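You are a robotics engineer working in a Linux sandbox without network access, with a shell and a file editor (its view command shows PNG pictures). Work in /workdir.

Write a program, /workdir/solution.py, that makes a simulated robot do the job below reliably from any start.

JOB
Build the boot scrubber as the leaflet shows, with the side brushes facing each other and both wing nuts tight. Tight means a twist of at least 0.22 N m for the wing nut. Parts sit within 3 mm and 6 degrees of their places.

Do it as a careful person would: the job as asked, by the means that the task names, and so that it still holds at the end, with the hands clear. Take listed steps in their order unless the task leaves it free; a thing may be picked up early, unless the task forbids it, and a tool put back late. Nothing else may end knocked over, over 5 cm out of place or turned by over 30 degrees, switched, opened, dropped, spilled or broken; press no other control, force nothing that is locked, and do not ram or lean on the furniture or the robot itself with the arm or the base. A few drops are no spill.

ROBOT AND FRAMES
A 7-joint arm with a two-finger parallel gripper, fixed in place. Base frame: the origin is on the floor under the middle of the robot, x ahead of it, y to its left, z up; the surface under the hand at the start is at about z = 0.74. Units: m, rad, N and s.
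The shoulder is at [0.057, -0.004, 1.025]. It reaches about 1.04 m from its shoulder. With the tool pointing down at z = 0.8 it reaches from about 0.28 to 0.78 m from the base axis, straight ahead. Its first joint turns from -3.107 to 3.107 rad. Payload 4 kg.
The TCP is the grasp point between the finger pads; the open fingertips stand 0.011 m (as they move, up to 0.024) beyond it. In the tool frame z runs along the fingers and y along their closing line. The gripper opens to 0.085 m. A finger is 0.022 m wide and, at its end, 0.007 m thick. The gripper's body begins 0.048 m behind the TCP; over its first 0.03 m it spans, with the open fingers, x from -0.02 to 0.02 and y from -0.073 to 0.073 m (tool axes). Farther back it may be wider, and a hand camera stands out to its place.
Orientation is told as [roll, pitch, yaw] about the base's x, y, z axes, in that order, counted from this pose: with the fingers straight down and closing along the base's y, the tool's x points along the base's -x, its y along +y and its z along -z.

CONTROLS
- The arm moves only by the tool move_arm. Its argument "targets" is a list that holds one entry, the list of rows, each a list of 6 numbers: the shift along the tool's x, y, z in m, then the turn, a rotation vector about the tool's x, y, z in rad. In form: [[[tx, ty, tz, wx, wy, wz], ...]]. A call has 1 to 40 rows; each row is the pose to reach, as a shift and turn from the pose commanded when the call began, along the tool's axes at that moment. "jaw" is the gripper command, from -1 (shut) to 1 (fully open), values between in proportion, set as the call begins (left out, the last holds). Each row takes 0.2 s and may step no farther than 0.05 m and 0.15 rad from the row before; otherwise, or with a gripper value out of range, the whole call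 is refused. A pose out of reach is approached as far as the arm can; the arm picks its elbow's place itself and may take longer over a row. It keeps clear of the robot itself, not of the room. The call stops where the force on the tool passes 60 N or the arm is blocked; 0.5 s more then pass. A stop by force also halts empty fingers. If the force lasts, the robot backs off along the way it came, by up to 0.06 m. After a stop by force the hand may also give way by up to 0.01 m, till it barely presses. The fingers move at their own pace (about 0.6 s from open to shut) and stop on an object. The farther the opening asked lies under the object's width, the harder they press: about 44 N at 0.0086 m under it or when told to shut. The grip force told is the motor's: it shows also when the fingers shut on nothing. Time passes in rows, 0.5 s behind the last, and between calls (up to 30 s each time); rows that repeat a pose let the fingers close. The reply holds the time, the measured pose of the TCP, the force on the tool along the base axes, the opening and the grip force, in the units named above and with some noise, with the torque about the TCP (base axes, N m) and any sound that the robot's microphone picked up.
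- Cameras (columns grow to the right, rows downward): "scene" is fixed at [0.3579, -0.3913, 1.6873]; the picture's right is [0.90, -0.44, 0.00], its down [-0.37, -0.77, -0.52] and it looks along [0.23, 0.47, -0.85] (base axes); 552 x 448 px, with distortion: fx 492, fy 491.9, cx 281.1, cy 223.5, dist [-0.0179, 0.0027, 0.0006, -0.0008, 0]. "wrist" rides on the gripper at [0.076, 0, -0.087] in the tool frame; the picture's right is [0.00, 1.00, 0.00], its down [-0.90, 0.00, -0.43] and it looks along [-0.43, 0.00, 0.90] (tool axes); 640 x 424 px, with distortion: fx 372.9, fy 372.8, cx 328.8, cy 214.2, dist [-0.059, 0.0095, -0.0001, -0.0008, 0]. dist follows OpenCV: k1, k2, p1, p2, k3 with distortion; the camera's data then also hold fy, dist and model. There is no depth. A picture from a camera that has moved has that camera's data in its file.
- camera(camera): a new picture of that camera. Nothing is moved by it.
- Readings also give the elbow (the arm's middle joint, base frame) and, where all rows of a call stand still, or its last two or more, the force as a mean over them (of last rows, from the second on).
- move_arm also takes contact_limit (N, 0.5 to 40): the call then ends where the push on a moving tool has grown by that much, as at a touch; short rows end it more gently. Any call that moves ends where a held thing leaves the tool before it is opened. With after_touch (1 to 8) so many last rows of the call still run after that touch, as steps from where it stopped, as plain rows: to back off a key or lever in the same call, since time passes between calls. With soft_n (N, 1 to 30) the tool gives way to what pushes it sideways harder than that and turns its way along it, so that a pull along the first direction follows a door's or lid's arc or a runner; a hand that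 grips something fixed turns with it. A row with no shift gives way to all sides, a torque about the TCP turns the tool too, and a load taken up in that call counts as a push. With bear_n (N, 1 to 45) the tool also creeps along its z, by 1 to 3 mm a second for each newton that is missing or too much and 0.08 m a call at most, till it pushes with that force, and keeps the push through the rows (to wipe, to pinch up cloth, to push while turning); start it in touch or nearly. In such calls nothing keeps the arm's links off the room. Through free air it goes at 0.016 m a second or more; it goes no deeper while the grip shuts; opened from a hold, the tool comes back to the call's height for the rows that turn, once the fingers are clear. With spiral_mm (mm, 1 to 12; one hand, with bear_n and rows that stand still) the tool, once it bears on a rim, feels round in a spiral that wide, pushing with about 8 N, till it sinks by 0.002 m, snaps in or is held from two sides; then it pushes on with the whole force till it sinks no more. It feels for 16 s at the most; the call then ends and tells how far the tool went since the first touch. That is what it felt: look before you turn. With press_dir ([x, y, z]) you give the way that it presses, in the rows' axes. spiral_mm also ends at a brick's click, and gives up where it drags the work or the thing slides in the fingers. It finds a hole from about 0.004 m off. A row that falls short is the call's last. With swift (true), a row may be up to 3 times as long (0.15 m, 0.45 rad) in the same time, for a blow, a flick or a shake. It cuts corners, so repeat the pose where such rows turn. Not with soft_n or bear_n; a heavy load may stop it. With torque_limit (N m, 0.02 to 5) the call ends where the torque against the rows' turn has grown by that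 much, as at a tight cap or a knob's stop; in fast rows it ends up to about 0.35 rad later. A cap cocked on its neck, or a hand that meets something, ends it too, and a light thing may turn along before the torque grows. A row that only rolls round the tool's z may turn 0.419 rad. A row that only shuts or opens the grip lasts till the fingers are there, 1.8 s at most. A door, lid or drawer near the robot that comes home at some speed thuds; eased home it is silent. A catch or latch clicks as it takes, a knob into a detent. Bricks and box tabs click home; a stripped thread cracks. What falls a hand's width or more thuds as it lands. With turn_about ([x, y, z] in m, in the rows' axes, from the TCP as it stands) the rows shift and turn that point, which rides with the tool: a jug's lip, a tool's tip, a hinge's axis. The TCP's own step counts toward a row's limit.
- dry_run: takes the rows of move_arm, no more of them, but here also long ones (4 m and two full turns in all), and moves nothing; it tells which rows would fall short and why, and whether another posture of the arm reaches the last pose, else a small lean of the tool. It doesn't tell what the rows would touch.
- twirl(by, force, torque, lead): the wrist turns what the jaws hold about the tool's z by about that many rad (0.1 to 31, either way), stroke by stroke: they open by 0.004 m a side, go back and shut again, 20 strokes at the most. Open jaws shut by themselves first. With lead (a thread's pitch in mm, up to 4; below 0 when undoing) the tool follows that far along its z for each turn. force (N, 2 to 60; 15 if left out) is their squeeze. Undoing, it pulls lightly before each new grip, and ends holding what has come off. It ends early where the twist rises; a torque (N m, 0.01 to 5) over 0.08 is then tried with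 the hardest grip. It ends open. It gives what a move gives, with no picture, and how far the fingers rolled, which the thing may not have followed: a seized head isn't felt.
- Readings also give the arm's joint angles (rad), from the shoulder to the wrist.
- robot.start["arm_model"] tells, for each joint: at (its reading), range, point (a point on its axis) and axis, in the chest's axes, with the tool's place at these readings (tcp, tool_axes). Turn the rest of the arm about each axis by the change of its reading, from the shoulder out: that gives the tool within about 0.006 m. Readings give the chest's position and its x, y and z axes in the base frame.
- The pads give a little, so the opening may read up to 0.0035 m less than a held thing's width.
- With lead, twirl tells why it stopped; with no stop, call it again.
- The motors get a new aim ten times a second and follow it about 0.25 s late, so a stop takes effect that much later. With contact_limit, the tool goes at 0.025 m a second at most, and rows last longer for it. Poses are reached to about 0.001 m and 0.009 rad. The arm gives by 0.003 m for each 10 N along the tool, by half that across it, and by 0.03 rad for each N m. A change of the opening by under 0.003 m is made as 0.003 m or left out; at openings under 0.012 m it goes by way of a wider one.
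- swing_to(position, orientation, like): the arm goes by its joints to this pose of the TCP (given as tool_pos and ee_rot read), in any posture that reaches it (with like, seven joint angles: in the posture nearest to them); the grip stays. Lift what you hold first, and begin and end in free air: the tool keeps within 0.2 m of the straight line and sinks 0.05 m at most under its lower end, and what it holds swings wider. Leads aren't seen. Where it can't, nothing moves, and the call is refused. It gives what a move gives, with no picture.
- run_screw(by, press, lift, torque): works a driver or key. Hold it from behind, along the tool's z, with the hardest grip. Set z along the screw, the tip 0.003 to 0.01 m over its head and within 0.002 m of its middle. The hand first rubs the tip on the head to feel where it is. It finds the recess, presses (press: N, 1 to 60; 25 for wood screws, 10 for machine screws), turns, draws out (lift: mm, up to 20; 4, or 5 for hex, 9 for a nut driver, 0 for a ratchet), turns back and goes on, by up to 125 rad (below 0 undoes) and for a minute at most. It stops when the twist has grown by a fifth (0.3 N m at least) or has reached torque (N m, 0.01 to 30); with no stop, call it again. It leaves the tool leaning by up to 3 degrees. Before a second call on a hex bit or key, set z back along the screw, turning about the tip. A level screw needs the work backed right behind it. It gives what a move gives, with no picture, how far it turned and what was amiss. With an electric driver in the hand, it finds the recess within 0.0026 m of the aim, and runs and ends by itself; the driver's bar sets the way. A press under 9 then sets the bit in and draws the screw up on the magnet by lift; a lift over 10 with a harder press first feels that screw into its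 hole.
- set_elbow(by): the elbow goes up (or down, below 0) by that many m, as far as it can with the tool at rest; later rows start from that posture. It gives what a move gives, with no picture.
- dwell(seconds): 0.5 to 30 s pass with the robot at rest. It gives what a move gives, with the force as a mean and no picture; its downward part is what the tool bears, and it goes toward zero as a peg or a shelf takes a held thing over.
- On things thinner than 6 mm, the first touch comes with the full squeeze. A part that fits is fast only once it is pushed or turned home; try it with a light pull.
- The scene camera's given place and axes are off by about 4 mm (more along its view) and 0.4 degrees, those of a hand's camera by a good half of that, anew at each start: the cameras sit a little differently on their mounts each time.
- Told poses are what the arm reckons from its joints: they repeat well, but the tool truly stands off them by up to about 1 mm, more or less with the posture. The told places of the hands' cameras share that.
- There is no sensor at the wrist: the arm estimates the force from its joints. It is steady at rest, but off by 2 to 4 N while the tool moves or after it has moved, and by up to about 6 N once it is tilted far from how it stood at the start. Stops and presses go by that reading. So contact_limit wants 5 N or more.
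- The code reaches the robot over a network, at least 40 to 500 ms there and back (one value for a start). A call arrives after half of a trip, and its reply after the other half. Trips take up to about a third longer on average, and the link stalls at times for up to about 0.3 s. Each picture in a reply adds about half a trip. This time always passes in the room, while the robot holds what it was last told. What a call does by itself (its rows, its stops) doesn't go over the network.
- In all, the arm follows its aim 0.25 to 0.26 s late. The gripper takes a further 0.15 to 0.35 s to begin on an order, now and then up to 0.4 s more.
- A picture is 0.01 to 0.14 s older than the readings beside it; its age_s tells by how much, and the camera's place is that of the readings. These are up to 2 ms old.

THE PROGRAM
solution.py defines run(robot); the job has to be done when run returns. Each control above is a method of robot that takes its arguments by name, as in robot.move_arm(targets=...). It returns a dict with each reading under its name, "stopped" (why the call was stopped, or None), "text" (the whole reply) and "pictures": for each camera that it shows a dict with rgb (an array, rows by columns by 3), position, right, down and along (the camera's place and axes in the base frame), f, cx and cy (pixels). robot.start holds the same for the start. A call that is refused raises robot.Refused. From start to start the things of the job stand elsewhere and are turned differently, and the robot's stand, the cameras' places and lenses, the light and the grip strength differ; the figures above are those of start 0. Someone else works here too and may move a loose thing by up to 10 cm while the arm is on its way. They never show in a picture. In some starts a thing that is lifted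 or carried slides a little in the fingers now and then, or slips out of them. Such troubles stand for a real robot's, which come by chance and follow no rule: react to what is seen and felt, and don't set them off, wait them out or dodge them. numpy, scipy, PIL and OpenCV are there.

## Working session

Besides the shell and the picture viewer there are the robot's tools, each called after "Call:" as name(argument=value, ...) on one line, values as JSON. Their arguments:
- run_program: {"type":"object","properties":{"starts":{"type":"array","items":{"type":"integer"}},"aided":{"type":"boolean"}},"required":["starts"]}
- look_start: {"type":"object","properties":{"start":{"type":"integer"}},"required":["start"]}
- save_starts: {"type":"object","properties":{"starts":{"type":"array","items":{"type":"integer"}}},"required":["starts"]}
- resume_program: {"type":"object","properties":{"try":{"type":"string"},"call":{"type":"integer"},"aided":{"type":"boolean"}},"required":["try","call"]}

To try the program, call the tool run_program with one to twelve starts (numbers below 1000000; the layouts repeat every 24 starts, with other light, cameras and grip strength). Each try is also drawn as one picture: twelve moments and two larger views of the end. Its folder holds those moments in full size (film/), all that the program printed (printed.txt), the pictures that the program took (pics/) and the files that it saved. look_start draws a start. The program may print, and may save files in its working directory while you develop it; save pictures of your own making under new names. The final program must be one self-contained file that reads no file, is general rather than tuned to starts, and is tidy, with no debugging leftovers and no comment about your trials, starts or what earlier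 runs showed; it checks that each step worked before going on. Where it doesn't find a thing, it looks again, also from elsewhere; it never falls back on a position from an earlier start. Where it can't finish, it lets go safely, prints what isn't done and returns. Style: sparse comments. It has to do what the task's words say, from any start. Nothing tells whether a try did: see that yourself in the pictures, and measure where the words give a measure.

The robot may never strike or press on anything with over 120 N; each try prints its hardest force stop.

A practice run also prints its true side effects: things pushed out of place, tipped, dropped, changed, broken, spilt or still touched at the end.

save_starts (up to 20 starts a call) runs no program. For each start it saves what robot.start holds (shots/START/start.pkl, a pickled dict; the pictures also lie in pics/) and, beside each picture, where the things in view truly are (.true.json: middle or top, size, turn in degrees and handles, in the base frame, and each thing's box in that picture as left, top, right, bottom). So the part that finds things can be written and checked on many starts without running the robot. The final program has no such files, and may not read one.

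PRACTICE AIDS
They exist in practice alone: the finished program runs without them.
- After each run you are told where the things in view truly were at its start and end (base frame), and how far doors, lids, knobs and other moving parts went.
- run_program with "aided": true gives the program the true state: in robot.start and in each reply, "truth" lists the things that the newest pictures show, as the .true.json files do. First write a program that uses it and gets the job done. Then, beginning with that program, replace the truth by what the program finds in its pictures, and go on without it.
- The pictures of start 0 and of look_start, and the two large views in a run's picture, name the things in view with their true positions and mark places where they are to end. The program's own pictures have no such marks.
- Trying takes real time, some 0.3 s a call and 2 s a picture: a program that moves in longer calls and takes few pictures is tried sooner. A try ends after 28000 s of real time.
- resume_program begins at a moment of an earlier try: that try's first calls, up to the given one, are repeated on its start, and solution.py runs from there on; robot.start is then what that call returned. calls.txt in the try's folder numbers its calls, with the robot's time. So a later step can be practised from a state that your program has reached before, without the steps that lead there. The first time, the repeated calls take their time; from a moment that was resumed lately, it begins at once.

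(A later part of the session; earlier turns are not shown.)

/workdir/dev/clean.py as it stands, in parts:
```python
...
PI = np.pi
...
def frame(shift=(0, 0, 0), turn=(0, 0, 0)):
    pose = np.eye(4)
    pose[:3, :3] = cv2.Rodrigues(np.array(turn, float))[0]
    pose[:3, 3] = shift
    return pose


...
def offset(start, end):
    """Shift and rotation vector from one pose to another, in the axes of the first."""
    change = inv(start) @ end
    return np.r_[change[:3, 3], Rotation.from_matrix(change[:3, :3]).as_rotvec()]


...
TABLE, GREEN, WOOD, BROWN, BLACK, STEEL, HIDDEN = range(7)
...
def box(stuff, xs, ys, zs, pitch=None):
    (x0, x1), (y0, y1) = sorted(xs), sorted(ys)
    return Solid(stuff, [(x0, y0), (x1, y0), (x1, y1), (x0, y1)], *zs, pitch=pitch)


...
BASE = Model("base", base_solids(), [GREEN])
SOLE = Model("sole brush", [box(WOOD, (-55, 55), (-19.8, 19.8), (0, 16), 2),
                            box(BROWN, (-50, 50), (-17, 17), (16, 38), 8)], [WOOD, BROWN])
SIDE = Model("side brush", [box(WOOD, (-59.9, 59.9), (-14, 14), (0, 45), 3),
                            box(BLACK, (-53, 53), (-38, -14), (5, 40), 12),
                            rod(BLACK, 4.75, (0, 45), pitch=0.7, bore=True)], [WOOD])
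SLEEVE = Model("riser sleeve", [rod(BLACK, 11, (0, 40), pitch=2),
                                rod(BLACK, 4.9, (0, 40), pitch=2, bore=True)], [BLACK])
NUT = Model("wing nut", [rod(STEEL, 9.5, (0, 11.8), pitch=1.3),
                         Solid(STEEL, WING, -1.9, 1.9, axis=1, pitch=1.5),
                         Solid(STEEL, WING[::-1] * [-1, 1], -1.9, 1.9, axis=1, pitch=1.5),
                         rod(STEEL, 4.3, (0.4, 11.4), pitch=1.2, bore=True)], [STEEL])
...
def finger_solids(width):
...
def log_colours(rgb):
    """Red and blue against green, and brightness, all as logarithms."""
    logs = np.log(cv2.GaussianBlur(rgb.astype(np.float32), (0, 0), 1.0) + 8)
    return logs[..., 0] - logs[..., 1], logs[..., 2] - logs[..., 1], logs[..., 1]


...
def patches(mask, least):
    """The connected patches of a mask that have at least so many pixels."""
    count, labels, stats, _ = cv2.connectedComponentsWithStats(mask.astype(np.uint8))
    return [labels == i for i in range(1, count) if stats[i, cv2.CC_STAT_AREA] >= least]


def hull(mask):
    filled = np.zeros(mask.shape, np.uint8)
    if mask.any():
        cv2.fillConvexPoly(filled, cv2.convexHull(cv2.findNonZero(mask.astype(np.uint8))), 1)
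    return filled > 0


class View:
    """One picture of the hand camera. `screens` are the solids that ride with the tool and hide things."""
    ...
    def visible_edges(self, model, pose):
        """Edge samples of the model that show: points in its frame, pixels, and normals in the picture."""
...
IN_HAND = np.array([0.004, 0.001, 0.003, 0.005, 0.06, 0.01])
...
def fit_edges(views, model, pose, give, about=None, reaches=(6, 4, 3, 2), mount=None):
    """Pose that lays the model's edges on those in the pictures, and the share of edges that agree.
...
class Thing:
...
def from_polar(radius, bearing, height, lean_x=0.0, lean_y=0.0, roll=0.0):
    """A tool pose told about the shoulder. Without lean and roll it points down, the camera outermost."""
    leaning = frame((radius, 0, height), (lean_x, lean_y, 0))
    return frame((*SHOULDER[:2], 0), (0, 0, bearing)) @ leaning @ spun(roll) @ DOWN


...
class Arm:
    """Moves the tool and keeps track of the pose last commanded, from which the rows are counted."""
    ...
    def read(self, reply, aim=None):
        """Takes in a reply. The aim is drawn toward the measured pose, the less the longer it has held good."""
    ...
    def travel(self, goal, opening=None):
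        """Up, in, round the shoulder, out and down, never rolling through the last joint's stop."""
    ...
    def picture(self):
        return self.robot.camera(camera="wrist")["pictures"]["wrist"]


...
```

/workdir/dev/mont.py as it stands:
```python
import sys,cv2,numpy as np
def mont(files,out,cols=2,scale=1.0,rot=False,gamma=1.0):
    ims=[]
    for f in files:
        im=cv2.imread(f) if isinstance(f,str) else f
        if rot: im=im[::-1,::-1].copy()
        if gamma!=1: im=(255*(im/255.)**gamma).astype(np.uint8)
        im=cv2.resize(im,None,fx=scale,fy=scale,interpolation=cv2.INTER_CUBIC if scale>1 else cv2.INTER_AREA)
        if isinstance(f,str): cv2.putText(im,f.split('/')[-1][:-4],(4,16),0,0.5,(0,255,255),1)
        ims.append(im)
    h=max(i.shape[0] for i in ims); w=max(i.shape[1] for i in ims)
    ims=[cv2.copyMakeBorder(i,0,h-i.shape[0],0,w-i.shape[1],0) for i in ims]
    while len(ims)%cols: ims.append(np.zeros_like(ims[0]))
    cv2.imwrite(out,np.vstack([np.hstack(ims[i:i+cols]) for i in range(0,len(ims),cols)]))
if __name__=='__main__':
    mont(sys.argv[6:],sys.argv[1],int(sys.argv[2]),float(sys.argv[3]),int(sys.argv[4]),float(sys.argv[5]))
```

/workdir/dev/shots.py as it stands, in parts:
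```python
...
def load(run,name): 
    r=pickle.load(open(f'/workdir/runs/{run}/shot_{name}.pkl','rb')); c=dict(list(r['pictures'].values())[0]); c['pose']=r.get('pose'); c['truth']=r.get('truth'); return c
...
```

```bash
cd /workdir/runs; for d in 013_start3 013_start5; do echo == $d; tail -15 $d/log.txt | cut -c1-250; done; echo; sed -n '/HOLD wing/,$p' 013_start1/log.txt | grep -v "jaw" | cut -c1-190 | sed -n '1,8p;22,42p'
```

```text
== 013_start3
[30] PLAN sole brush spot [423.5, 477.4, 740.0] yaw 52.7 tilt 0.0 at [782.5, 495.5, 740.0] yaw 13.5 tilt 0.0 15 err [-1.5, 0.5, 0.0] tyaw 13.0 ttilt 0 polar [0.85, 0.61, 0.77, -0.18, -0.47, -0.38] open 0.066 0.1s
[31]    . move 23 {'jaw': 1.0} p [706.2, 477.2, 865.4] r [0.0, 0.501, -2.906] F [-0.6, -1.2, 0.3] Mz 0.01 w 0.0851 0.1 q -0.112 -0.693
[32]   look 13
[32] PLAN sole brush spot [423.5, 477.4, 740.0] yaw 52.7 tilt 0.0 at [784.7, 495.0, 740.0] yaw 13.2 tilt 0.0 29 err [0.7, -0.0, 0.0] tyaw 13.0 ttilt 0 polar [0.85, 0.61, 0.77, -0.18, -0.46, -0.38] open 0.066 0.1s
[33]    . move 2 {'jaw': 0.55} p [717.9, 479.6, 847.8] r [0.0, 0.501, -2.906] F [-1.7, 0.6, 0.6] Mz -0.15 w 0.0659 0.0 q -0.112 -0.677
[34]    . move 5 {'contact_limit': 12} p [759.7, 488.9, 769.1] r [0.0, 0.501, -2.915] F [-0.7, -0.4, -0.1] Mz 0.06 w 0.0659 0.0 q -0.113 -0.613
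[35]    . move 1 {'jaw': -1.0} p [759.9, 488.7, 769.1] r [0.0, 0.501, -2.915] F [-0.7, -0.5, -0.3] Mz 0.06 w 0.04 29.9 q -0.113 -0.614
[36]    . move 24  p [745.5, 476.5, 940.2] r [0.0, 0.501, -2.913] F [-1.0, -0.1, 2.2] Mz -0.15 w 0.0292 0.1 q -0.131 -0.522 stopped in row 8: the held thing left the tool; the commanded pose is now the measured one
[36] EXTRA stopped in row 8: the held thing left the tool; the commanded pose is now the measured one
[36] SETBACK the sole brush slipped out of the fingers
[37]    . move 1 {'jaw': -0.08} p [745.3, 476.4, 940.3] r [-0.002, 0.503, -2.915] F [-1.7, -0.1, 0.6] Mz -0.17 w 0.0389 0.0 q -0.131 -0.527
[38]    . move 1  p [742.1, 473.7, 949.3] r [-0.002, 0.503, -2.915] F [-0.6, -0.8, -0.1] Mz -0.09 w 0.0389 0.0 q -0.131 -0.527
[39]    . move 15 {'jaw': 1.0} p [681.3, 431.2, 1109.1] r [0.002, 0.438, -2.536] F [-1.5, -0.7, -0.4] Mz -0.1 w 0.0851 0.1 q -0.295 -0.054
[40]   look 14
[40] END 77 s
== 013_start5
[31] PLAN sole brush spot [594.9, 271.7, 740.0] yaw 166.8 tilt 0.0 at [774.9, 220.3, 740.0] yaw -78.8 tilt 0.0 14 err [-2.1, 0.3, 0.0] tyaw 101.0 ttilt 0 polar [0.75, 0.29, 0.77, 0.48, -0.15, 1.27] open 0.085 0.1s
[32]    . move 13 {'jaw': 1.0} p [773.5, 161.8, 865.1] r [0.0, 0.501, -1.574] F [-0.2, -0.6, -0.1] Mz 0.03 w 0.0848 0.0 q -1.061 1.372
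[33]   look 13
[33] PLAN sole brush spot [594.9, 271.7, 740.0] yaw -13.2 tilt 0.0 at [776.2, 220.5, 740.0] yaw 101.9 tilt 0.0 21 err [-0.8, 0.5, 0.0] tyaw 101.0 ttilt 0 polar [0.75, 0.29, 0.77, 0.45, -0.21, 1.14] open 0.085 0.1s
[34]    . move 2 {'jaw': 1.0} p [769.7, 172.2, 847.9] r [-0.002, 0.496, -1.718] F [0.9, -1.8, 0.1] Mz 0.13 w 0.0848 0.1 q -1.079 1.148
[35]    . move 5 {'contact_limit': 12} p [775.2, 215.1, 769.0] r [-0.002, 0.498, -1.714] F [-1.5, -1.0, -0.6] Mz -0.08 w 0.0848 0.2 q -1.033 1.154
[36]    . move 1 {'jaw': -1.0} p [775.0, 215.6, 769.4] r [0.0, 0.502, -1.712] F [0.6, -1.1, -0.1] Mz -0.07 w 0.0399 43.2 q -1.037 1.155
[37]    . move 30  p [774.8, 215.7, 902.3] r [0.002, 0.503, -1.714] F [0.4, -1.5, -0.3] Mz -0.01 w 0.01 3.1 q -1.038 1.126 stopped in row 6: the held thing left the tool; the commanded pose is now the measured one
[37] EXTRA stopped in row 6: the held thing left the tool; the commanded pose is now the measured one
[37] SETBACK the sole brush slipped out of the fingers
[38]    . move 1 {'jaw': -0.53} p [775.0, 215.5, 902.5] r [0.002, 0.504, -1.714] F [0.9, -1.1, 0.0] Mz 0.01 w 0.0201 0.0 q -1.038 1.127
[39]    . move 3  p [773.0, 216.4, 949.5] r [0.002, 0.503, -1.714] F [1.0, -1.4, -1.6] Mz 0.14 w 0.0201 0.1 q -1.03 1.131
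[40]    . move 16 {'jaw': 1.0} p [742.2, 206.8, 1109.5] r [-0.001, 0.442, -2.842] F [0.7, -0.5, -0.4] Mz 0.07 w 0.0852 0.0 q -0.658 -0.202
[41]   look 14
[41] END 87 s

[131] HOLD wing nut 0.43344609850218413 mid [-0.2, 1.1, -0.2] turn [-0.0, 1.2, 0.4] err [1.2, 0.2, -0.2] tyaw 88.0 ttilt 0
[131] BASE True [612.3, 119.3, 741.1] yaw -4.6 tilt 0.0 share 0.71 [0.83, 0.75]
[132]    . move 1  p [519.3, 127.4, 886.6] r [-0.002, -0.023, -1.473] F [0.4, -0.7, -0.1] Mz 0.03 w 0.0187 19.3 q -0.478 1.093
[133]    . move 1 {'contact_limit': 7} p [521.0, 126.7, 871.0] r [0.004, -0.023, -1.471] F [2.8, -2.1, 0.9] Mz 0.11 w 0.0187 19.7 q -0.466 1.08 stopped in row 1: the force on the tool change
[133] EXTRA stopped in row 1: the force on the tool changed by as much as was asked; the commanded pose now lies on the ro
[134]    . move 14 {'bear_n': 5} p [521.6, 125.4, 869.8] r [0.005, -0.021, 2.058] F [-4.6, -4.3, 4.8] Mz 0.13 w 0.0187 20.0 q 0.25 -1.166
[135]    . move 2 {'bear_n': 5} p [521.3, 125.4, 869.6] r [0.009, -0.018, 1.658] F [-4.2, -3.9, 1.8] Mz 0.03 w 0.0187 19.4 q 0.358 -1.501
[137]    . move 9  p [525.7, 126.9, 864.9] r [0.003, 0.001, -1.829] F [0.5, -0.7, -0.9] Mz 0.06 w 0.0562 0.1 q -1.091 0.347
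[158]    . move 14 {'torque_limit': 0.5} p [523.7, 122.6, 865.4] r [0.009, 0.002, 2.045] F [-13.7, -10.0, 1.5] Mz 0.21 w 0.0175 19.9 q -1.201 -2.117
[159]    . move 2 {'torque_limit': 0.5} p [522.3, 123.9, 864.9] r [0.009, 0.009, 1.658] F [-15.5, -6.3, 1.4] Mz 0.13 w 0.0175 19.4 q -1.127 -2.47
[161]    . move 9  p [529.8, 129.6, 866.6] r [0.011, 0.012, -1.834] F [0.6, -1.2, 0.3] Mz 0.0 w 0.0562 0.0 q -1.59 0.094
[162]    . move 1  p [530.0, 130.1, 866.4] r [0.012, 0.004, -1.487] F [-0.3, -1.3, -0.6] Mz -0.08 w 0.0562 0.0 q -1.653 0.417
[164]    . move 14 {'torque_limit': 0.5} p [524.8, 122.4, 865.0] r [0.003, -0.003, 2.058] F [-14.0, -4.6, 1.5] Mz 0.05 w 0.0175 19.9 q -1.293 -2.152
[165]    . move 2 {'torque_limit': 0.5} p [522.6, 121.7, 865.1] r [0.007, -0.002, 1.67] F [-16.1, -4.4, 2.0] Mz 0.15 w 0.0175 19.6 q -1.223 -2.503
[167]    . move 9  p [529.9, 127.1, 865.9] r [0.014, 0.012, -1.822] F [2.5, -1.1, 0.1] Mz 0.07 w 0.0562 0.1 q -1.639 0.091
[168]    . move 1  p [530.1, 126.9, 866.7] r [0.017, 0.007, -1.477] F [0.8, -1.3, -0.6] Mz 0.06 w 0.0562 0.0 q -1.702 0.419
[170]    . move 14 {'torque_limit': 0.5} p [523.3, 124.4, 865.3] r [-0.003, 0.003, 2.049] F [-13.7, -6.1, 0.8] Mz 0.01 w 0.0175 19.7 q -1.37 -2.217
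[171]    . move 2 {'torque_limit': 0.5} p [522.3, 124.6, 865.1] r [-0.003, 0.007, 1.656] F [-15.7, -5.6, 2.1] Mz -0.02 w 0.0175 19.8 q -1.306 -2.58
[173]    . move 9  p [530.0, 128.7, 867.0] r [0.019, 0.014, -1.84] F [-0.5, -1.9, -0.2] Mz 0.07 w 0.0562 0.0 q -1.688 0.052
[174]    . move 1  p [531.0, 128.9, 866.7] r [0.021, 0.005, -1.489] F [0.7, -0.7, 0.1] Mz 0.04 w 0.0562 0.0 q -1.744 0.389
[176]    . move 14 {'torque_limit': 0.5} p [523.6, 124.7, 865.4] r [-0.011, 0.009, 2.049] F [-13.4, -6.2, 0.6] Mz 0.26 w 0.0175 19.2 q -1.45 -2.26
[177]    . move 2 {'torque_limit': 0.5} p [522.5, 124.3, 865.4] r [-0.007, 0.008, 1.66] F [-15.3, -9.7, 1.0] Mz 0.12 w 0.0175 20.2 q -1.393 -2.623
[179]    . move 9  p [529.6, 128.8, 866.8] r [0.021, 0.009, -1.836] F [0.5, -1.7, -0.2] Mz 0.05 w 0.0562 0.1 q -1.733 0.04
[180]    . move 1  p [530.0, 129.0, 866.9] r [0.023, 0.004, -1.484] F [1.1, -0.7, -0.1] Mz -0.02 w 0.0562 0.2 q -1.785 0.38
[182]    . move 14 {'torque_limit': 0.5} p [525.0, 123.5, 865.7] r [0.027, -0.004, 2.062] F [-10.9, -5.6, 1.1] Mz 0.13 w 0.0175 19.9 q -1.422 -2.204
[183]    . move 2 {'torque_limit': 0.5} p [523.2, 123.2, 865.6] r [0.035, 0.002, 1.667] F [-13.5, -5.4, 1.3] Mz 0.19 w 0.0179 19.8 q -1.36 -2.562
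[185]    . move 9  p [529.9, 127.8, 866.8] r [0.007, 0.009, -1.831] F [1.6, -1.4, 0.3] Mz -0.01 w 0.0562 0.1 q -1.723 0.061
[186]    . move 1  p [529.6, 127.6, 866.3] r [0.014, 0.005, -1.478] F [0.4, -0.8, -0.9] Mz 0.0 w 0.0562 0.1 q -1.778 0.394
[188]    . move 14 {'torque_limit': 0.5} p [523.8, 125.2, 865.4] r [0.004, -0.002, 2.051] F [-10.9, -4.6, 1.1] Mz 0.04 w 0.0175 19.9 q -1.4 -2.222
```

```bash
cd /workdir/dev; cat > tv.py <<'E'
import sys,pickle
exec(open('/workdir/dev/clean.py').read())
from mont import mont
MODELS={m.name:m for m in (BASE,SOLE,SIDE,SLEEVE,NUT)}
PAL=np.array([[200,220,220],[0,160,0],[0,170,255],[20,40,140],[0,0,0],[255,160,120],[128,128,128]],np.uint8)
def ld(run,n,screen=False):
    d=pickle.load(open(f'/workdir/runs/{run}/v{n}.pkl','rb'))
    held=d['held'] and Thing(MODELS[d['held'][0]],d['held'][1])
    d['heldthing']=held; d['fittedthings']=[Thing(MODELS[a],b) for a,b in d['fitted']]
    v=View(d['picture'],d['tool'],finger_solids(d['width'])+(held.solids if held and screen else []),d['tint'],d['mount'])
    return v,d
def overlay(v,things,cls=False,k=1,box=None,gamma=0.7):
    im=PAL[v.colours] if cls else (255*(v.picture['rgb'][:,:,::-1]/255.)**gamma).astype(np.uint8)
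    im=cv2.resize(im,None,fx=k,fy=k,interpolation=cv2.INTER_CUBIC)
    for t,c in zip(things,[(255,0,255),(0,255,255),(255,255,0)]*9):
        for u,w in v.visible_edges(t.model,t.pose)[1]: cv2.circle(im,(int(round((u+.5)*k-.5)),int(round((w+.5)*k-.5))),0 if k<2 else 1,c,-1)
    return im if box is None else im[box[1]*k:box[3]*k,box[0]*k:box[2]*k]
E
grep -B1 HOLD ../runs/013_start2/log.txt | grep look | tr '\n' ' '; sed -n '/^\[96\] HOLD/,/^\[110\]/p' ../runs/013_start1/log.txt | cut -c1-175;  sed -n '/^\[240\] HOLD/,/^\[248\]/p' ../runs/013_start2/log.txt | cut -c1-175
```

```text
[26]   look 11 [38]   look 14 [49]   look 16 [61]   look 19 [73]   look 22 [86]   look 25 [98]   look 28 [110]   look 31 [240]   look 34 [245]   look 35 [96] HOLD side brush 0.9234618566206976 mid [1.7, -0.6, -1.2] turn [-0.0, 0.0, 0.1] err [-0.3, 0.9, 1.5] tyaw -5.0 ttilt 0
[96] BASE True [612.4, 119.5, 740.7] yaw -4.5 tilt 0.0 share 0.71 [0.75, 0.66]
[97]    . move 1  p [692.6, 112.1, 899.0] r [0.002, -0.002, -1.648] F [1.0, -1.4, -1.4] Mz 0.0 w 0.0519 19.2 q -0.344 1.18
[98]    . move 4 {'contact_limit': 7} p [692.8, 112.3, 876.8] r [0.0, -0.002, -1.644] F [0.2, -2.1, 0.3] Mz 0.16 w 0.0519 20.0 q -0.34 1.176 stopped in row 2: the force on the
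[98] EXTRA stopped in row 2: the force on the tool changed by as much as was asked; the commanded pose now lies on the ro
[99]    . move 2  p [692.5, 112.2, 905.7] r [0.0, -0.002, -1.644] F [0.2, -0.8, -1.4] Mz 0.0 w 0.0519 19.6 q -0.342 1.187
[100]    . move 2  p [692.2, 112.1, 910.9] r [0.0, -0.002, -1.644] F [2.1, -1.4, -1.0] Mz -0.01 w 0.0519 20.1 q -0.344 1.189
[101]   look 28
[101] HOLD side brush 0.9091385073478522 mid [-0.5, -0.0, 0.6] turn [-0.1, -0.0, 0.0] err [-0.4, -0.1, 1.0] tyaw -4.0 ttilt 0
[101] BASE True [612.7, 119.1, 740.8] yaw -4.6 tilt 0.0 share 0.67 [0.74, 0.66]
[102]    . move 1  p [693.3, 112.5, 899.8] r [0.0, -0.002, -1.644] F [1.1, -1.1, -1.6] Mz 0.07 w 0.0519 19.5 q -0.34 1.185
[103]    . move 4 {'contact_limit': 7} p [693.1, 112.5, 876.6] r [0.0, -0.002, -1.644] F [0.5, -1.6, -0.8] Mz 0.08 w 0.0519 20.2 q -0.337 1.178 stopped in row 2: the force on 
[103] EXTRA stopped in row 2: the force on the tool changed by as much as was asked; the commanded pose now lies on the ro
[104]    . move 2  p [692.7, 112.1, 905.7] r [0.0, -0.002, -1.653] F [0.3, -2.3, -1.4] Mz -0.11 w 0.0519 19.6 q -0.339 1.18
[105]    . move 2  p [692.7, 111.8, 911.0] r [0.0, -0.002, -1.653] F [-0.1, -0.6, -2.1] Mz -0.15 w 0.0519 19.8 q -0.339 1.182
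[106]   look 29
[106] HOLD side brush 0.9217212706343989 mid [0.7, -0.3, -0.1] turn [-0.1, -0.0, -0.0] err [-1.1, 0.3, 0.2] tyaw -5.0 ttilt 0
[106] BASE True [612.7, 119.5, 740.6] yaw -4.6 tilt 0.0 share 0.68 [0.75, 0.66]
[107]    . move 1  p [693.5, 111.8, 899.2] r [0.0, -0.002, -1.653] F [0.2, -1.7, -1.7] Mz -0.09 w 0.0519 19.7 q -0.337 1.178
[108]    . move 4 {'contact_limit': 7} p [693.0, 111.6, 831.7] r [0.0, -0.002, -1.651] F [-1.3, -1.6, 1.2] Mz 0.1 w 0.0519 19.3 q -0.325 1.162
[109]    . move 1 {'jaw': 0.65} p [693.0, 111.6, 831.6] r [0.0, 0.0, -1.653] F [-0.1, -1.7, -1.1] Mz 0.07 w 0.0706 0.1 q -0.325 1.161
[110]    . move 5  p [693.4, 111.7, 919.8] r [0.0, 0.0, -1.651] F [0.5, -1.5, -1.3] Mz -0.06 w 0.0706 0.0 q -0.335 1.189
[240] HOLD wing nut 0.7826378628904404 mid [0.0, 0.0, -0.1] turn [0.0, 0.9, -0.1] err [-0.4, 1.1, -0.2] tyaw 96.0 ttilt 0
[240] BASE True [500.7, 121.1, 740.5] yaw 10.9 tilt 0.0 share 0.65 [0.83, 0.68]
[241]    . move 1  p [411.3, 104.6, 886.8] r [0.0, -0.016, -1.459] F [-1.3, 0.4, 0.1] Mz 0.12 w 0.0189 24.5 q -1.726 0.206
[242]    . move 1 {'contact_limit': 7} p [410.7, 103.6, 876.5] r [0.0, -0.016, -1.459] F [-2.1, 0.0, -1.6] Mz 0.07 w 0.0189 24.8 q -1.705 0.199 stopped in row 1: the force on 
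[242] EXTRA stopped in row 1: the force on the tool changed by as much as was asked; the commanded pose now lies on the ro
[243]    . move 1  p [411.0, 103.6, 894.1] r [0.0, -0.016, -1.459] F [-0.3, -0.9, -2.5] Mz -0.04 w 0.0189 24.9 q -1.731 0.22
[244]    . move 2  p [410.7, 104.0, 899.0] r [0.0, -0.016, -1.459] F [-1.2, -0.9, -2.3] Mz -0.02 w 0.0189 24.9 q -1.737 0.225
[245]   look 35
[245] HOLD wing nut 0.8102346453753361 mid [0.6, 0.2, -0.9] turn [-0.0, -0.2, 0.7] err [-0.0, 1.1, 0.6] tyaw 95.0 ttilt 1
[245] BASE True [500.8, 121.1, 740.8] yaw 10.9 tilt 0.0 share 0.72 [0.83, 0.68]
[246]    . move 1  p [410.9, 103.7, 886.4] r [0.0, -0.016, -1.459] F [-0.6, -0.1, 1.1] Mz 0.06 w 0.0189 24.3 q -1.714 0.215
[247]    . move 1 {'contact_limit': 7} p [410.2, 103.1, 871.3] r [0.0, -0.017, -1.457] F [0.5, -1.9, 1.2] Mz -0.03 w 0.0189 24.6 q -1.693 0.197 stopped in row 1: the force on 
[247] EXTRA stopped in row 1: the force on the tool changed by as much as was asked; the commanded pose now lies on the ro
[248]    . move 14 {'bear_n': 5} p [411.0, 100.5, 870.6] r [0.002, -0.012, 2.072] F [-4.0, -3.4, 4.0] Mz 0.01 w 0.0189 25.1 q -1.052 -2.039
```

```bash
cd /workdir/dev; cat > t3.py <<'E'
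from tv import *
ims=[]
for n in (11,19,22,31):
    v,d=ld('013_start2',n); h=d['heldthing']; p=v.tool@h.pose
    q,sh=fit_edges([v],h.model,p,IN_HAND,about=v.tool,reaches=(10,6,4,3))
    ims.append(overlay(v,[Thing(h.model,p),Thing(h.model,q)],k=3,box=(265,205,395,345)) if n!=11 else overlay(v,[Thing(h.model,p),Thing(h.model,q)],k=2,box=(230,80,425,290)))
mont(ims,'../v/a.png',4,1)
E
python3 t3.py
```

```text
(no output)
```

View /workdir/v/a.png

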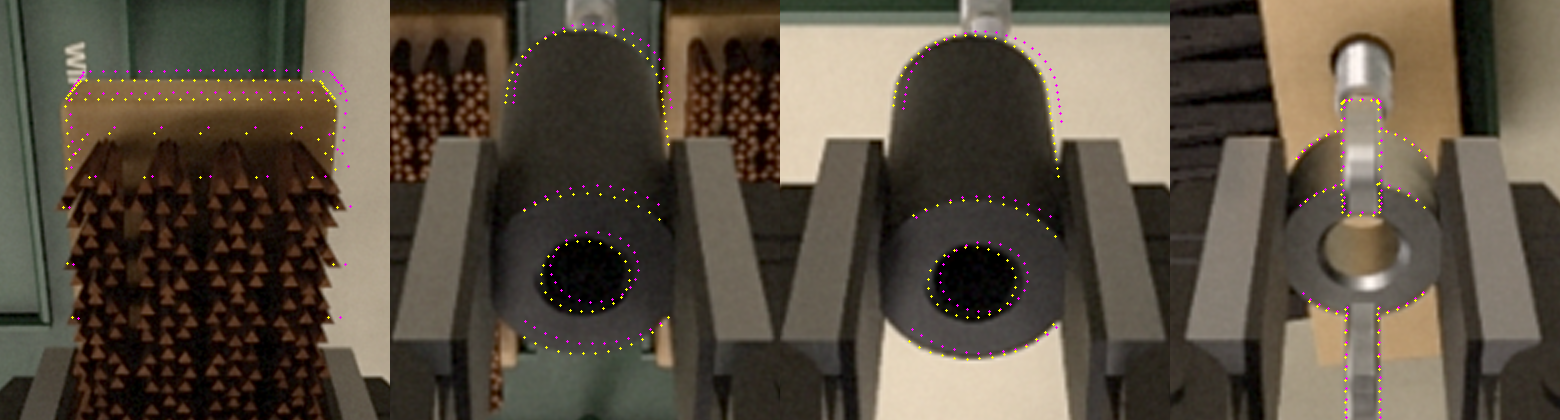

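```bash
cd /workdir/dev; cat > t3.py <<'E'
from tv import *
r=pickle.load(open('../shots/2/start.pkl','rb')); p=r['pictures']['wrist']; T=frame(r['tool_pos']); T[:3,:3]=Rotation.from_euler('xyz',r['ee_rot']).as_matrix()@np.diag([-1,1,-1])
C=frame(p['position']); C[:3,:3]=np.transpose([p['right'],p['down'],p['along']]); K=inv(T)@C; print(K.round(4), r['ee_rot'])
for n in (5,9,10,11,14,16,18,19,22,25,31,34):
    v,d=ld('013_start2',n); print(n,(offset(v.tool,v.told@inv(K))*1e3).round(1))
E
python3 t3.py
```

```text
[[-3.100e-03 -9.033e-01 -4.289e-01  7.580e-02]
 [ 1.000e+00 -3.600e-03  3.000e-04  1.000e-03]
 [-1.800e-03 -4.289e-01  9.033e-01 -8.720e-02]
 [ 0.000e+00  0.000e+00  0.000e+00  1.000e+00]] [0.0, 0.0, 0.002]
5 [-0.6 -2.3 -0.6  2.9 -3.4 -1. ]
9 [ 0.6 -0.3 -0.   1.5 -0.7  0.5]
10 [-0.5 -2.5 -0.2  3.1 -2.8 -0.3]
11 [-0.1 -2.5 -0.4  4.3 -2.7 -1. ]
14 [ 0.2 -2.2  0.2  3.9 -0.9 -1. ]
16 [-0.3 -2.   0.1  3.4 -2.  -1. ]
18 [ 0.1 -2.5 -0.4  2.8 -1.1 -0.8]
19 [-0.4 -2.4 -0.4  2.4 -1.3 -0.4]
22 [ 0.2 -2.3 -0.3  4.2 -1.4 -0.5]
25 [ 1.3 -1.  -0.3  0.2  1.2 -0. ]
31 [ 1.  -1.1  0.3  2.7  1.2  0. ]
34 [ 1.  -1.  -0.   3.   0.  -1.3]
```

```bash
cd /workdir/dev; cat > t3.py <<'E'
from tv import *
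import glob
for run in ('013_start2','013_start1','011_start0','013_start3'):
    N=len(glob.glob(f'../runs/{run}/v*.pkl')); A=[];B=[];C=[]
    for n in range(1,N+1):
        v,d=ld(run,n); R=v.tool[:3,:3]; A.append(np.c_[R,np.eye(3)]); B.append(v.told[:3,3]-v.tool[:3,3])
        K=np.array([[0,-.9033,-.429],[1,0,0],[0,-.429,.9033]]); C.append(Rotation.from_matrix(v.told[:3,:3]@K.T@R.T).as_rotvec())
    A=np.vstack(A)
    for Y in (B,C):
        Y=np.concatenate(Y); x=np.linalg.lstsq(A,Y,rcond=None)[0]; x0=np.linalg.lstsq(A[:,:3],Y,rcond=None)[0]
        print(run,(x*1e3).round(2),'rms',(np.std(A@x-Y)*1e3).round(2),'tool only',(np.std(A[:,:3]@x0-Y)*1e3).round(2))
E
python3 t3.py; cat ../runs/013_start2/pics/$(ls ../runs/013_start2/pics | grep json | sed -n 5p) | head -c 700
```

```text
013_start2 [ 7.574e+01  2.000e-02 -8.730e+01 -9.000e-02  1.090e+00 -9.000e-02] rms 0.2 tool only 0.48
013_start2 [ 0.   -1.19  0.44  1.41  1.03 -1.94] rms 0.75 tool only 0.98
013_start1 [ 7.577e+01  5.000e-02 -8.719e+01 -6.200e-01  4.100e-01  3.000e-02] rms 0.25 tool only 0.42
013_start1 [ 0.2  -1.64  0.17  0.25 -0.25  0.37] rms 0.63 tool only 0.65
011_start0 [ 75.67   0.1  -87.1   -0.8   -0.15   0.09] rms 0.14 tool only 0.34
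011_start0 [ 0.27 -1.16  0.41 -0.27 -1.69  1.82] rms 0.66 tool only 1.01
013_start3 [ 75.84  -0.   -87.32  -0.13  -0.96  -0.13] rms 0.17 tool only 0.42
013_start3 [ 0.5  -1.28 -0.37 -0.25  0.62 -0.03] rms 0.62 tool only 0.69
{"position": [0.7441, 0.1468, 1.2193], "right": [0.2055, -0.9787, -0.0019], "down": [-0.9723, -0.2039, -0.1148], "along": [0.1119, 0.0255, -0.9933], "f": 372.9, "cx": 328.8, "cy": 214.2, "fy": 372.8, "dist": [-0.059, 0.0095, -0.0001, -0.0008, 0], "model": "radial", "age_s": 0.036}
```

```bash
cd /workdir/dev; cat > t3.py <<'E'
from tv import *
ims=[]
for run in ('013_start3','013_start5'):
    for n in (13,14):
        v,d=ld(run,n); ims.append(overlay(v,[]))
    print([(t['name'],t['centre'],t['yaw'],t['tilt']) for t in d['truth'] if 'sole' in t['name']])
mont(ims,'../v/a.png',4,0.6)
E
python3 t3.py; ls ../runs/013_start5/film; tail -8 ../runs/013_start5/calls.txt
```

```text
[('sole brush', [0.824, 0.565, 0.76], -133.0, 95), ('sole brush', [0.609, 0.225, 0.771], -79.0, 0)]
[('sole brush', [0.607, 0.063, 0.771], 88.0, 0), ('sole brush', [0.833, 0.207, 0.759], 86.0, 180)]
00_0s.png
01_8s.png
02_15s.png
03_22s.png
04_29s.png
05_41s.png
06_57s.png
07_64s.png
08_69s.png
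09_75s.png
10_84s.png
11_84s.png
34 68.9 s move_arm
35 73.1 s move_arm
36 75.0 s move_arm
37 76.8 s move_arm
38 78.0 s move_arm
39 79.1 s move_arm
40 84.2 s move_arm
41 84.3 s camera
```

View /workdir/v/a.png

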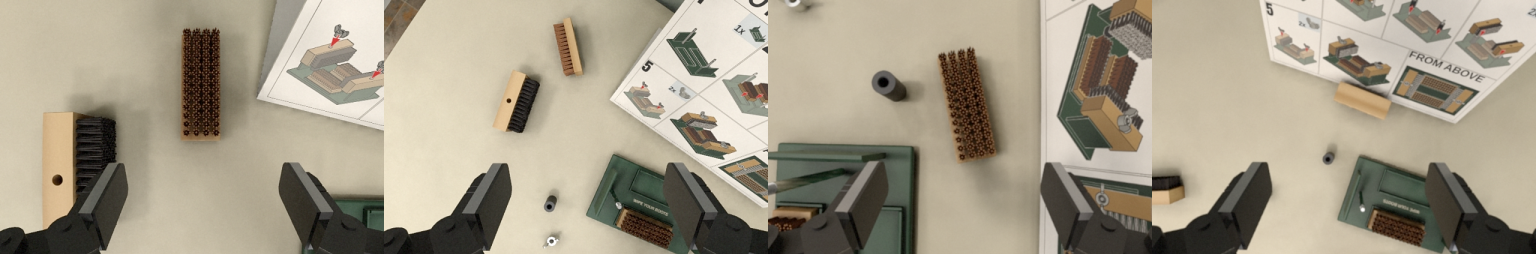

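```bash
cd /workdir/runs; for d in 013_start1 013_start2; do grep -B1 -A3 'torque grew' $d/log.txt | grep -v EXTRA | cut -c1-160 | sed 's/ p .* F / F /' | tail -24; echo; done; cd ../dev;  cat clean.py > ../solution.py; cat >> ../solution.py <<'E'

def run(robot):
    a = Arm(robot); log = open('log.txt', 'w')
    a.travel(from_polar(0.55, 0.2, 0.95, roll=1.57))
    def roll(total, n, dz=0):
        r = robot.move_arm(targets=[[[0, 0, dz, 0, 0, total * k / n] for k in range(1, n + 1)]])
        print(round(total, 2), n, r['clock'], r['tool_pos'], r['ee_rot'], r['joint angles'], r['stopped'], file=log)
    for n in (8, 8, 14, 14, 24, 24):
        roll(PI, n, 0.001); roll(-PI, n, -0.001)
    try: roll(4.0, 20); roll(-4.0, 20)
    except Exception as e: print(e, file=log)
E
```

```text
--
[323]    . move 1 {'jaw': -1.0} F [3.7, -2.8, -0.6] Mz 0.27 w 0.0183 20.0 q -1.487 -0.07
[324]    . move 11 {'torque_limit': 0.5} F [0.4, -1.4, -0.5] Mz 0.22 w 0.0183 19.4 q -1.466 -0.318 stopped in ro
[325]    . dwel  {'seconds': 0.5} F [0.0, -1.8, -0.7] Mz 0.23 w 0.0183 19.8 q -1.466 -0.318
[326]    . move 1 {'jaw': 0.32} F [1.3, -0.7, -0.9] Mz 0.15 w 0.0566 0.0 q -1.466 -0.318
[327]    . dwel  {'seconds': 0.5} F [1.3, -0.6, -0.8] Mz 0.15 w 0.0566 0.0 q -1.466 -0.318
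--
[329]    . move 1 {'jaw': -1.0} F [3.4, -4.2, -0.4] Mz 0.26 w 0.0183 19.7 q -1.463 -0.314
[330]    . move 10 {'torque_limit': 0.5} F [-1.2, -3.9, -1.3] Mz 0.24 w 0.0183 20.0 q -1.424 -0.422 stopped in row
[331]    . dwel  {'seconds': 0.5} F [-1.2, -3.8, -1.2] Mz 0.22 w 0.0183 19.3 q -1.424 -0.428
[332]    . move 1 {'jaw': 0.32} F [1.9, -1.6, 0.6] Mz 0.07 w 0.0566 0.1 q -1.422 -0.435
[333]    . dwel  {'seconds': 0.5} F [1.9, -1.6, 0.6] Mz 0.06 w 0.0566 0.0 q -1.422 -0.435
--
[335]    . move 1 {'jaw': -1.0} F [1.9, -4.6, -1.2] Mz 0.09 w 0.0183 20.0 q -1.45 -0.436
[336]    . move 9 {'torque_limit': 0.5} F [0.8, -2.7, -0.8] Mz 0.05 w 0.0183 19.9 q -1.401 -0.522 stopped in ro
[337]    . dwel  {'seconds': 0.5} F [0.5, -3.0, 0.5] Mz 0.04 w 0.0183 19.4 q -1.4 -0.529
[338]    . move 1 {'jaw': 0.32} F [2.1, -1.3, -0.3] Mz -0.11 w 0.0566 0.3 q -1.4 -0.529
[339]    . dwel  {'seconds': 0.5} F [2.1, -1.3, -0.4] Mz -0.12 w 0.0566 0.0 q -1.4 -0.529
--
[341]    . move 1 {'jaw': -1.0} F [1.6, -4.1, 0.0] Mz -0.04 w 0.0183 19.6 q -1.398 -0.524
[342]    . move 9 {'torque_limit': 0.5} F [1.2, -2.6, -0.3] Mz 0.36 w 0.0191 19.7 q -1.365 -0.576 stopped in r
[343]    . dwel  {'seconds': 0.5} F [0.5, -3.1, 0.1] Mz 0.44 w 0.0191 19.9 q -1.365 -0.578
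[344]    . move 1 {'jaw': 0.32} F [1.8, -0.1, -0.9] Mz -0.09 w 0.0566 0.0 q -1.363 -0.595
[345]    . dwel  {'seconds': 0.5} F [1.8, -0.1, -0.9] Mz -0.09 w 0.0566 0.1 q -1.363 -0.595

--
[343]    . move 1 {'jaw': -1.0} F [-2.0, -3.3, 0.0] Mz 0.22 w 0.0184 24.7 q -1.616 -1.264
[344]    . move 9 {'torque_limit': 0.5} F [-1.9, -1.8, 0.8] Mz 0.43 w 0.0189 24.8 q -1.606 -1.299 stopped in r
[345]    . dwel  {'seconds': 0.5} F [-2.8, -1.7, 1.4] Mz 0.31 w 0.0189 25.0 q -1.606 -1.302
[346]    . move 1 {'jaw': 0.32} F [-1.6, 0.2, 0.3] Mz -0.04 w 0.0559 0.1 q -1.604 -1.309
[347]    . dwel  {'seconds': 0.5} F [-1.5, 0.2, 0.2] Mz -0.05 w 0.0559 0.1 q -1.604 -1.311
--
[349]    . move 1 {'jaw': -1.0} F [-1.1, -3.4, 0.1] Mz 0.38 w 0.0192 24.9 q -1.604 -1.306
[350]    . move 8 {'torque_limit': 0.5} F [-2.7, -3.1, 0.1] Mz 0.42 w 0.0184 24.4 q -1.592 -1.351 stopped in row 
[351]    . dwel  {'seconds': 0.5} F [-2.8, -2.9, -0.5] Mz 0.43 w 0.0184 24.9 q -1.592 -1.354
[352]    . move 1 {'jaw': 0.32} F [-1.2, -1.0, -0.6] Mz 0.09 w 0.0568 0.0 q -1.588 -1.361
[353]    . dwel  {'seconds': 0.5} F [-1.3, -1.0, -0.5] Mz 0.08 w 0.0568 0.0 q -1.588 -1.361
--
[355]    . move 1 {'jaw': -1.0} F [-2.4, -3.0, -0.2] Mz 0.4 w 0.0189 25.1 q -1.593 -1.356
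[356]    . move 8 {'torque_limit': 0.5} F [-1.4, -3.4, 0.9] Mz 0.32 w 0.0184 24.5 q -1.58 -1.393 stopped in ro
[357]    . dwel  {'seconds': 0.5} F [-1.7, -3.4, 1.3] Mz 0.27 w 0.0184 24.8 q -1.58 -1.396
[358]    . move 1 {'jaw': 0.32} F [0.0, -0.4, -0.9] Mz -0.09 w 0.0559 0.0 q -1.578 -1.398
[359]    . dwel  {'seconds': 0.5} F [-0.1, -0.4, -1.0] Mz -0.09 w 0.0559 0.1 q -1.578 -1.398
--
[361]    . move 1 {'jaw': -1.0} F [-1.4, -3.2, 0.0] Mz 0.39 w 0.0189 24.8 q -1.58 -1.4
[362]    . move 8 {'torque_limit': 0.5} F [-2.0, -0.5, -0.2] Mz 0.51 w 0.0192 24.3 q -1.573 -1.422 stopped in ro
[363]    . dwel  {'seconds': 0.5} F [-2.1, 0.0, -0.1] Mz 0.44 w 0.0192 25.2 q -1.573 -1.422
[364]    . move 1 {'jaw': 0.32} F [-1.6, 0.5, -0.4] Mz -0.1 w 0.0559 0.1 q -1.569 -1.438
[365]    . dwel  {'seconds': 0.5} F [-1.6, 0.4, -0.5] Mz -0.1 w 0.0559 0.1 q -1.569 -1.438
```

Call:
run_program(starts=[0], aided=true)

```text
start 0: the program ran to its end; ended at 65 s after 16 calls; force stops 0; side effects: none; picture: runs/014_start0/film.png
truly, at the start (base frame, m): scrubber base middle [0.569, 0.192, 0.795], turned 96.0 degrees; sole brush middle [0.642, 0.52, 0.759], turned 89.0 degrees; riser sleeve middle [0.604, 0.379, 0.76], turned 13.0 degrees; side brush middle [0.755, 0.423, 0.762], turned -19.0 degrees; sole brush middle [0.656, -0.026, 0.759], turned 1.0 degrees; riser sleeve middle [0.56, -0.042, 0.76], turned 61.0 degrees; side brush middle [0.684, -0.241, 0.762], turned 66.0 degrees; wing nut middle [0.778, 0.319, 0.751], turned -34.0 degrees; wing nut middle [0.736, 0.054, 0.751], turned -115.0 degrees
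truly, at the end (base frame, m): scrubber base middle [0.569, 0.192, 0.795], turned 96.0 degrees; riser sleeve middle [0.604, 0.379, 0.76], turned 13.0 degrees; sole brush middle [0.656, -0.026, 0.759], turned 1.0 degrees; riser sleeve middle [0.56, -0.042, 0.76], turned 61.0 degrees; side brush middle [0.684, -0.241, 0.762], turned 66.0 degrees; wing nut middle [0.736, 0.054, 0.751], turned -115.0 degrees; leaflet middle [0.935, 0.061, 0.873], turned -83.0 degrees
```

```bash
cd /workdir/runs; cat 014_start0/log.txt
```

```text
3.14 8 12.3 [0.5989, 0.1097, 0.9485] [0.002, 0.0, 1.768] [0.791, 0.967, 1.388, 1.286, -0.942, 1.587, -0.929] None
-3.14 8 15.1 [0.5987, 0.1092, 0.9501] [0.005, 0.0, -1.368] [-0.272, 0.855, -1.026, 1.241, 0.716, 1.408, 1.084] None
3.14 8 18.1 [0.5989, 0.1099, 0.9486] [0.0, 0.0, 1.768] [0.791, 0.965, 1.386, 1.29, -0.942, 1.583, -0.929] None
-3.14 8 20.9 [0.5991, 0.1094, 0.9499] [0.003, -0.004, -1.368] [-0.267, 0.855, -1.021, 1.236, 0.714, 1.412, 1.087] None
3.14 14 24.4 [0.5989, 0.1095, 0.9491] [-0.002, 0.0, 1.766] [0.054, 0.661, -0.269, 1.255, 0.173, 1.244, -1.698] None
-3.14 14 27.8 [0.5992, 0.1092, 0.9498] [0.004, 0.0, -1.363] [-0.264, 0.848, -1.002, 1.237, 0.696, 1.401, 1.103] None
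3.14 14 31.2 [0.5994, 0.1092, 0.9493] [-0.004, -0.002, 1.768] [0.045, 0.663, -0.283, 1.255, 0.182, 1.244, -1.702] None
-3.14 14 34.6 [0.5991, 0.1086, 0.9504] [-0.002, 0.003, -1.365] [-0.271, 0.859, -1.023, 1.23, 0.709, 1.415, 1.096] None
3.14 24 40.0 [0.5987, 0.1096, 0.949] [0.0, 0.0, 1.77] [0.045, 0.665, -0.283, 1.251, 0.183, 1.248, -1.7] None
-3.14 24 45.3 [0.5989, 0.1088, 0.9493] [0.004, 0.0, -1.366] [-0.267, 0.852, -1.009, 1.239, 0.702, 1.405, 1.096] None
3.14 24 50.7 [0.5987, 0.109, 0.9492] [0.0, -0.004, 1.768] [0.051, 0.663, -0.271, 1.251, 0.171, 1.248, -1.693] None
-3.14 24 56.1 [0.5987, 0.1096, 0.9499] [0.003, 0.003, -1.368] [-0.272, 0.857, -1.026, 1.239, 0.712, 1.408, 1.087] None
4.0 20 60.7 [0.5989, 0.1097, 0.9504] [-0.002, -0.003, 0.909] [0.168, 0.642, -0.056, 1.26, 0.035, 1.234, -2.456] None
-4.0 20 65.3 [0.5994, 0.1086, 0.9498] [0.004, -0.002, -1.37] [-0.265, 0.85, -1.007, 1.237, 0.703, 1.405, 1.093] None
```

```bash
cd /workdir/dev; cat > t3.py <<'E'
from tv import *
ims=[]
for run in ('013_start1','013_start2','013_start3','013_start5'):
    row=[]
    for n in (1,2,4,5):
        v,d=ld(run,n)
        light=cv2.GaussianBlur(log_colours(v.picture['rgb'])[2],(0,0),1.2)
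        g=np.hypot(cv2.Sobel(light,-1,1,0),cv2.Sobel(light,-1,0,1))/8
        m=(v.colours==TABLE)&(g<0.012)
        m=cv2.erode(m.astype(np.uint8),np.ones((5,5),np.uint8))
        top=hull(sum(patches(m,12000),np.zeros(v.shape,bool)))
        im=overlay(v,[],gamma=1); im[~top,2]=200; im[(m==0)&top,0]=255; ims.append(im)
mont(ims,'../v/a.png',4,0.5)
E
python3 t3.py
```

```text
(no output)
```

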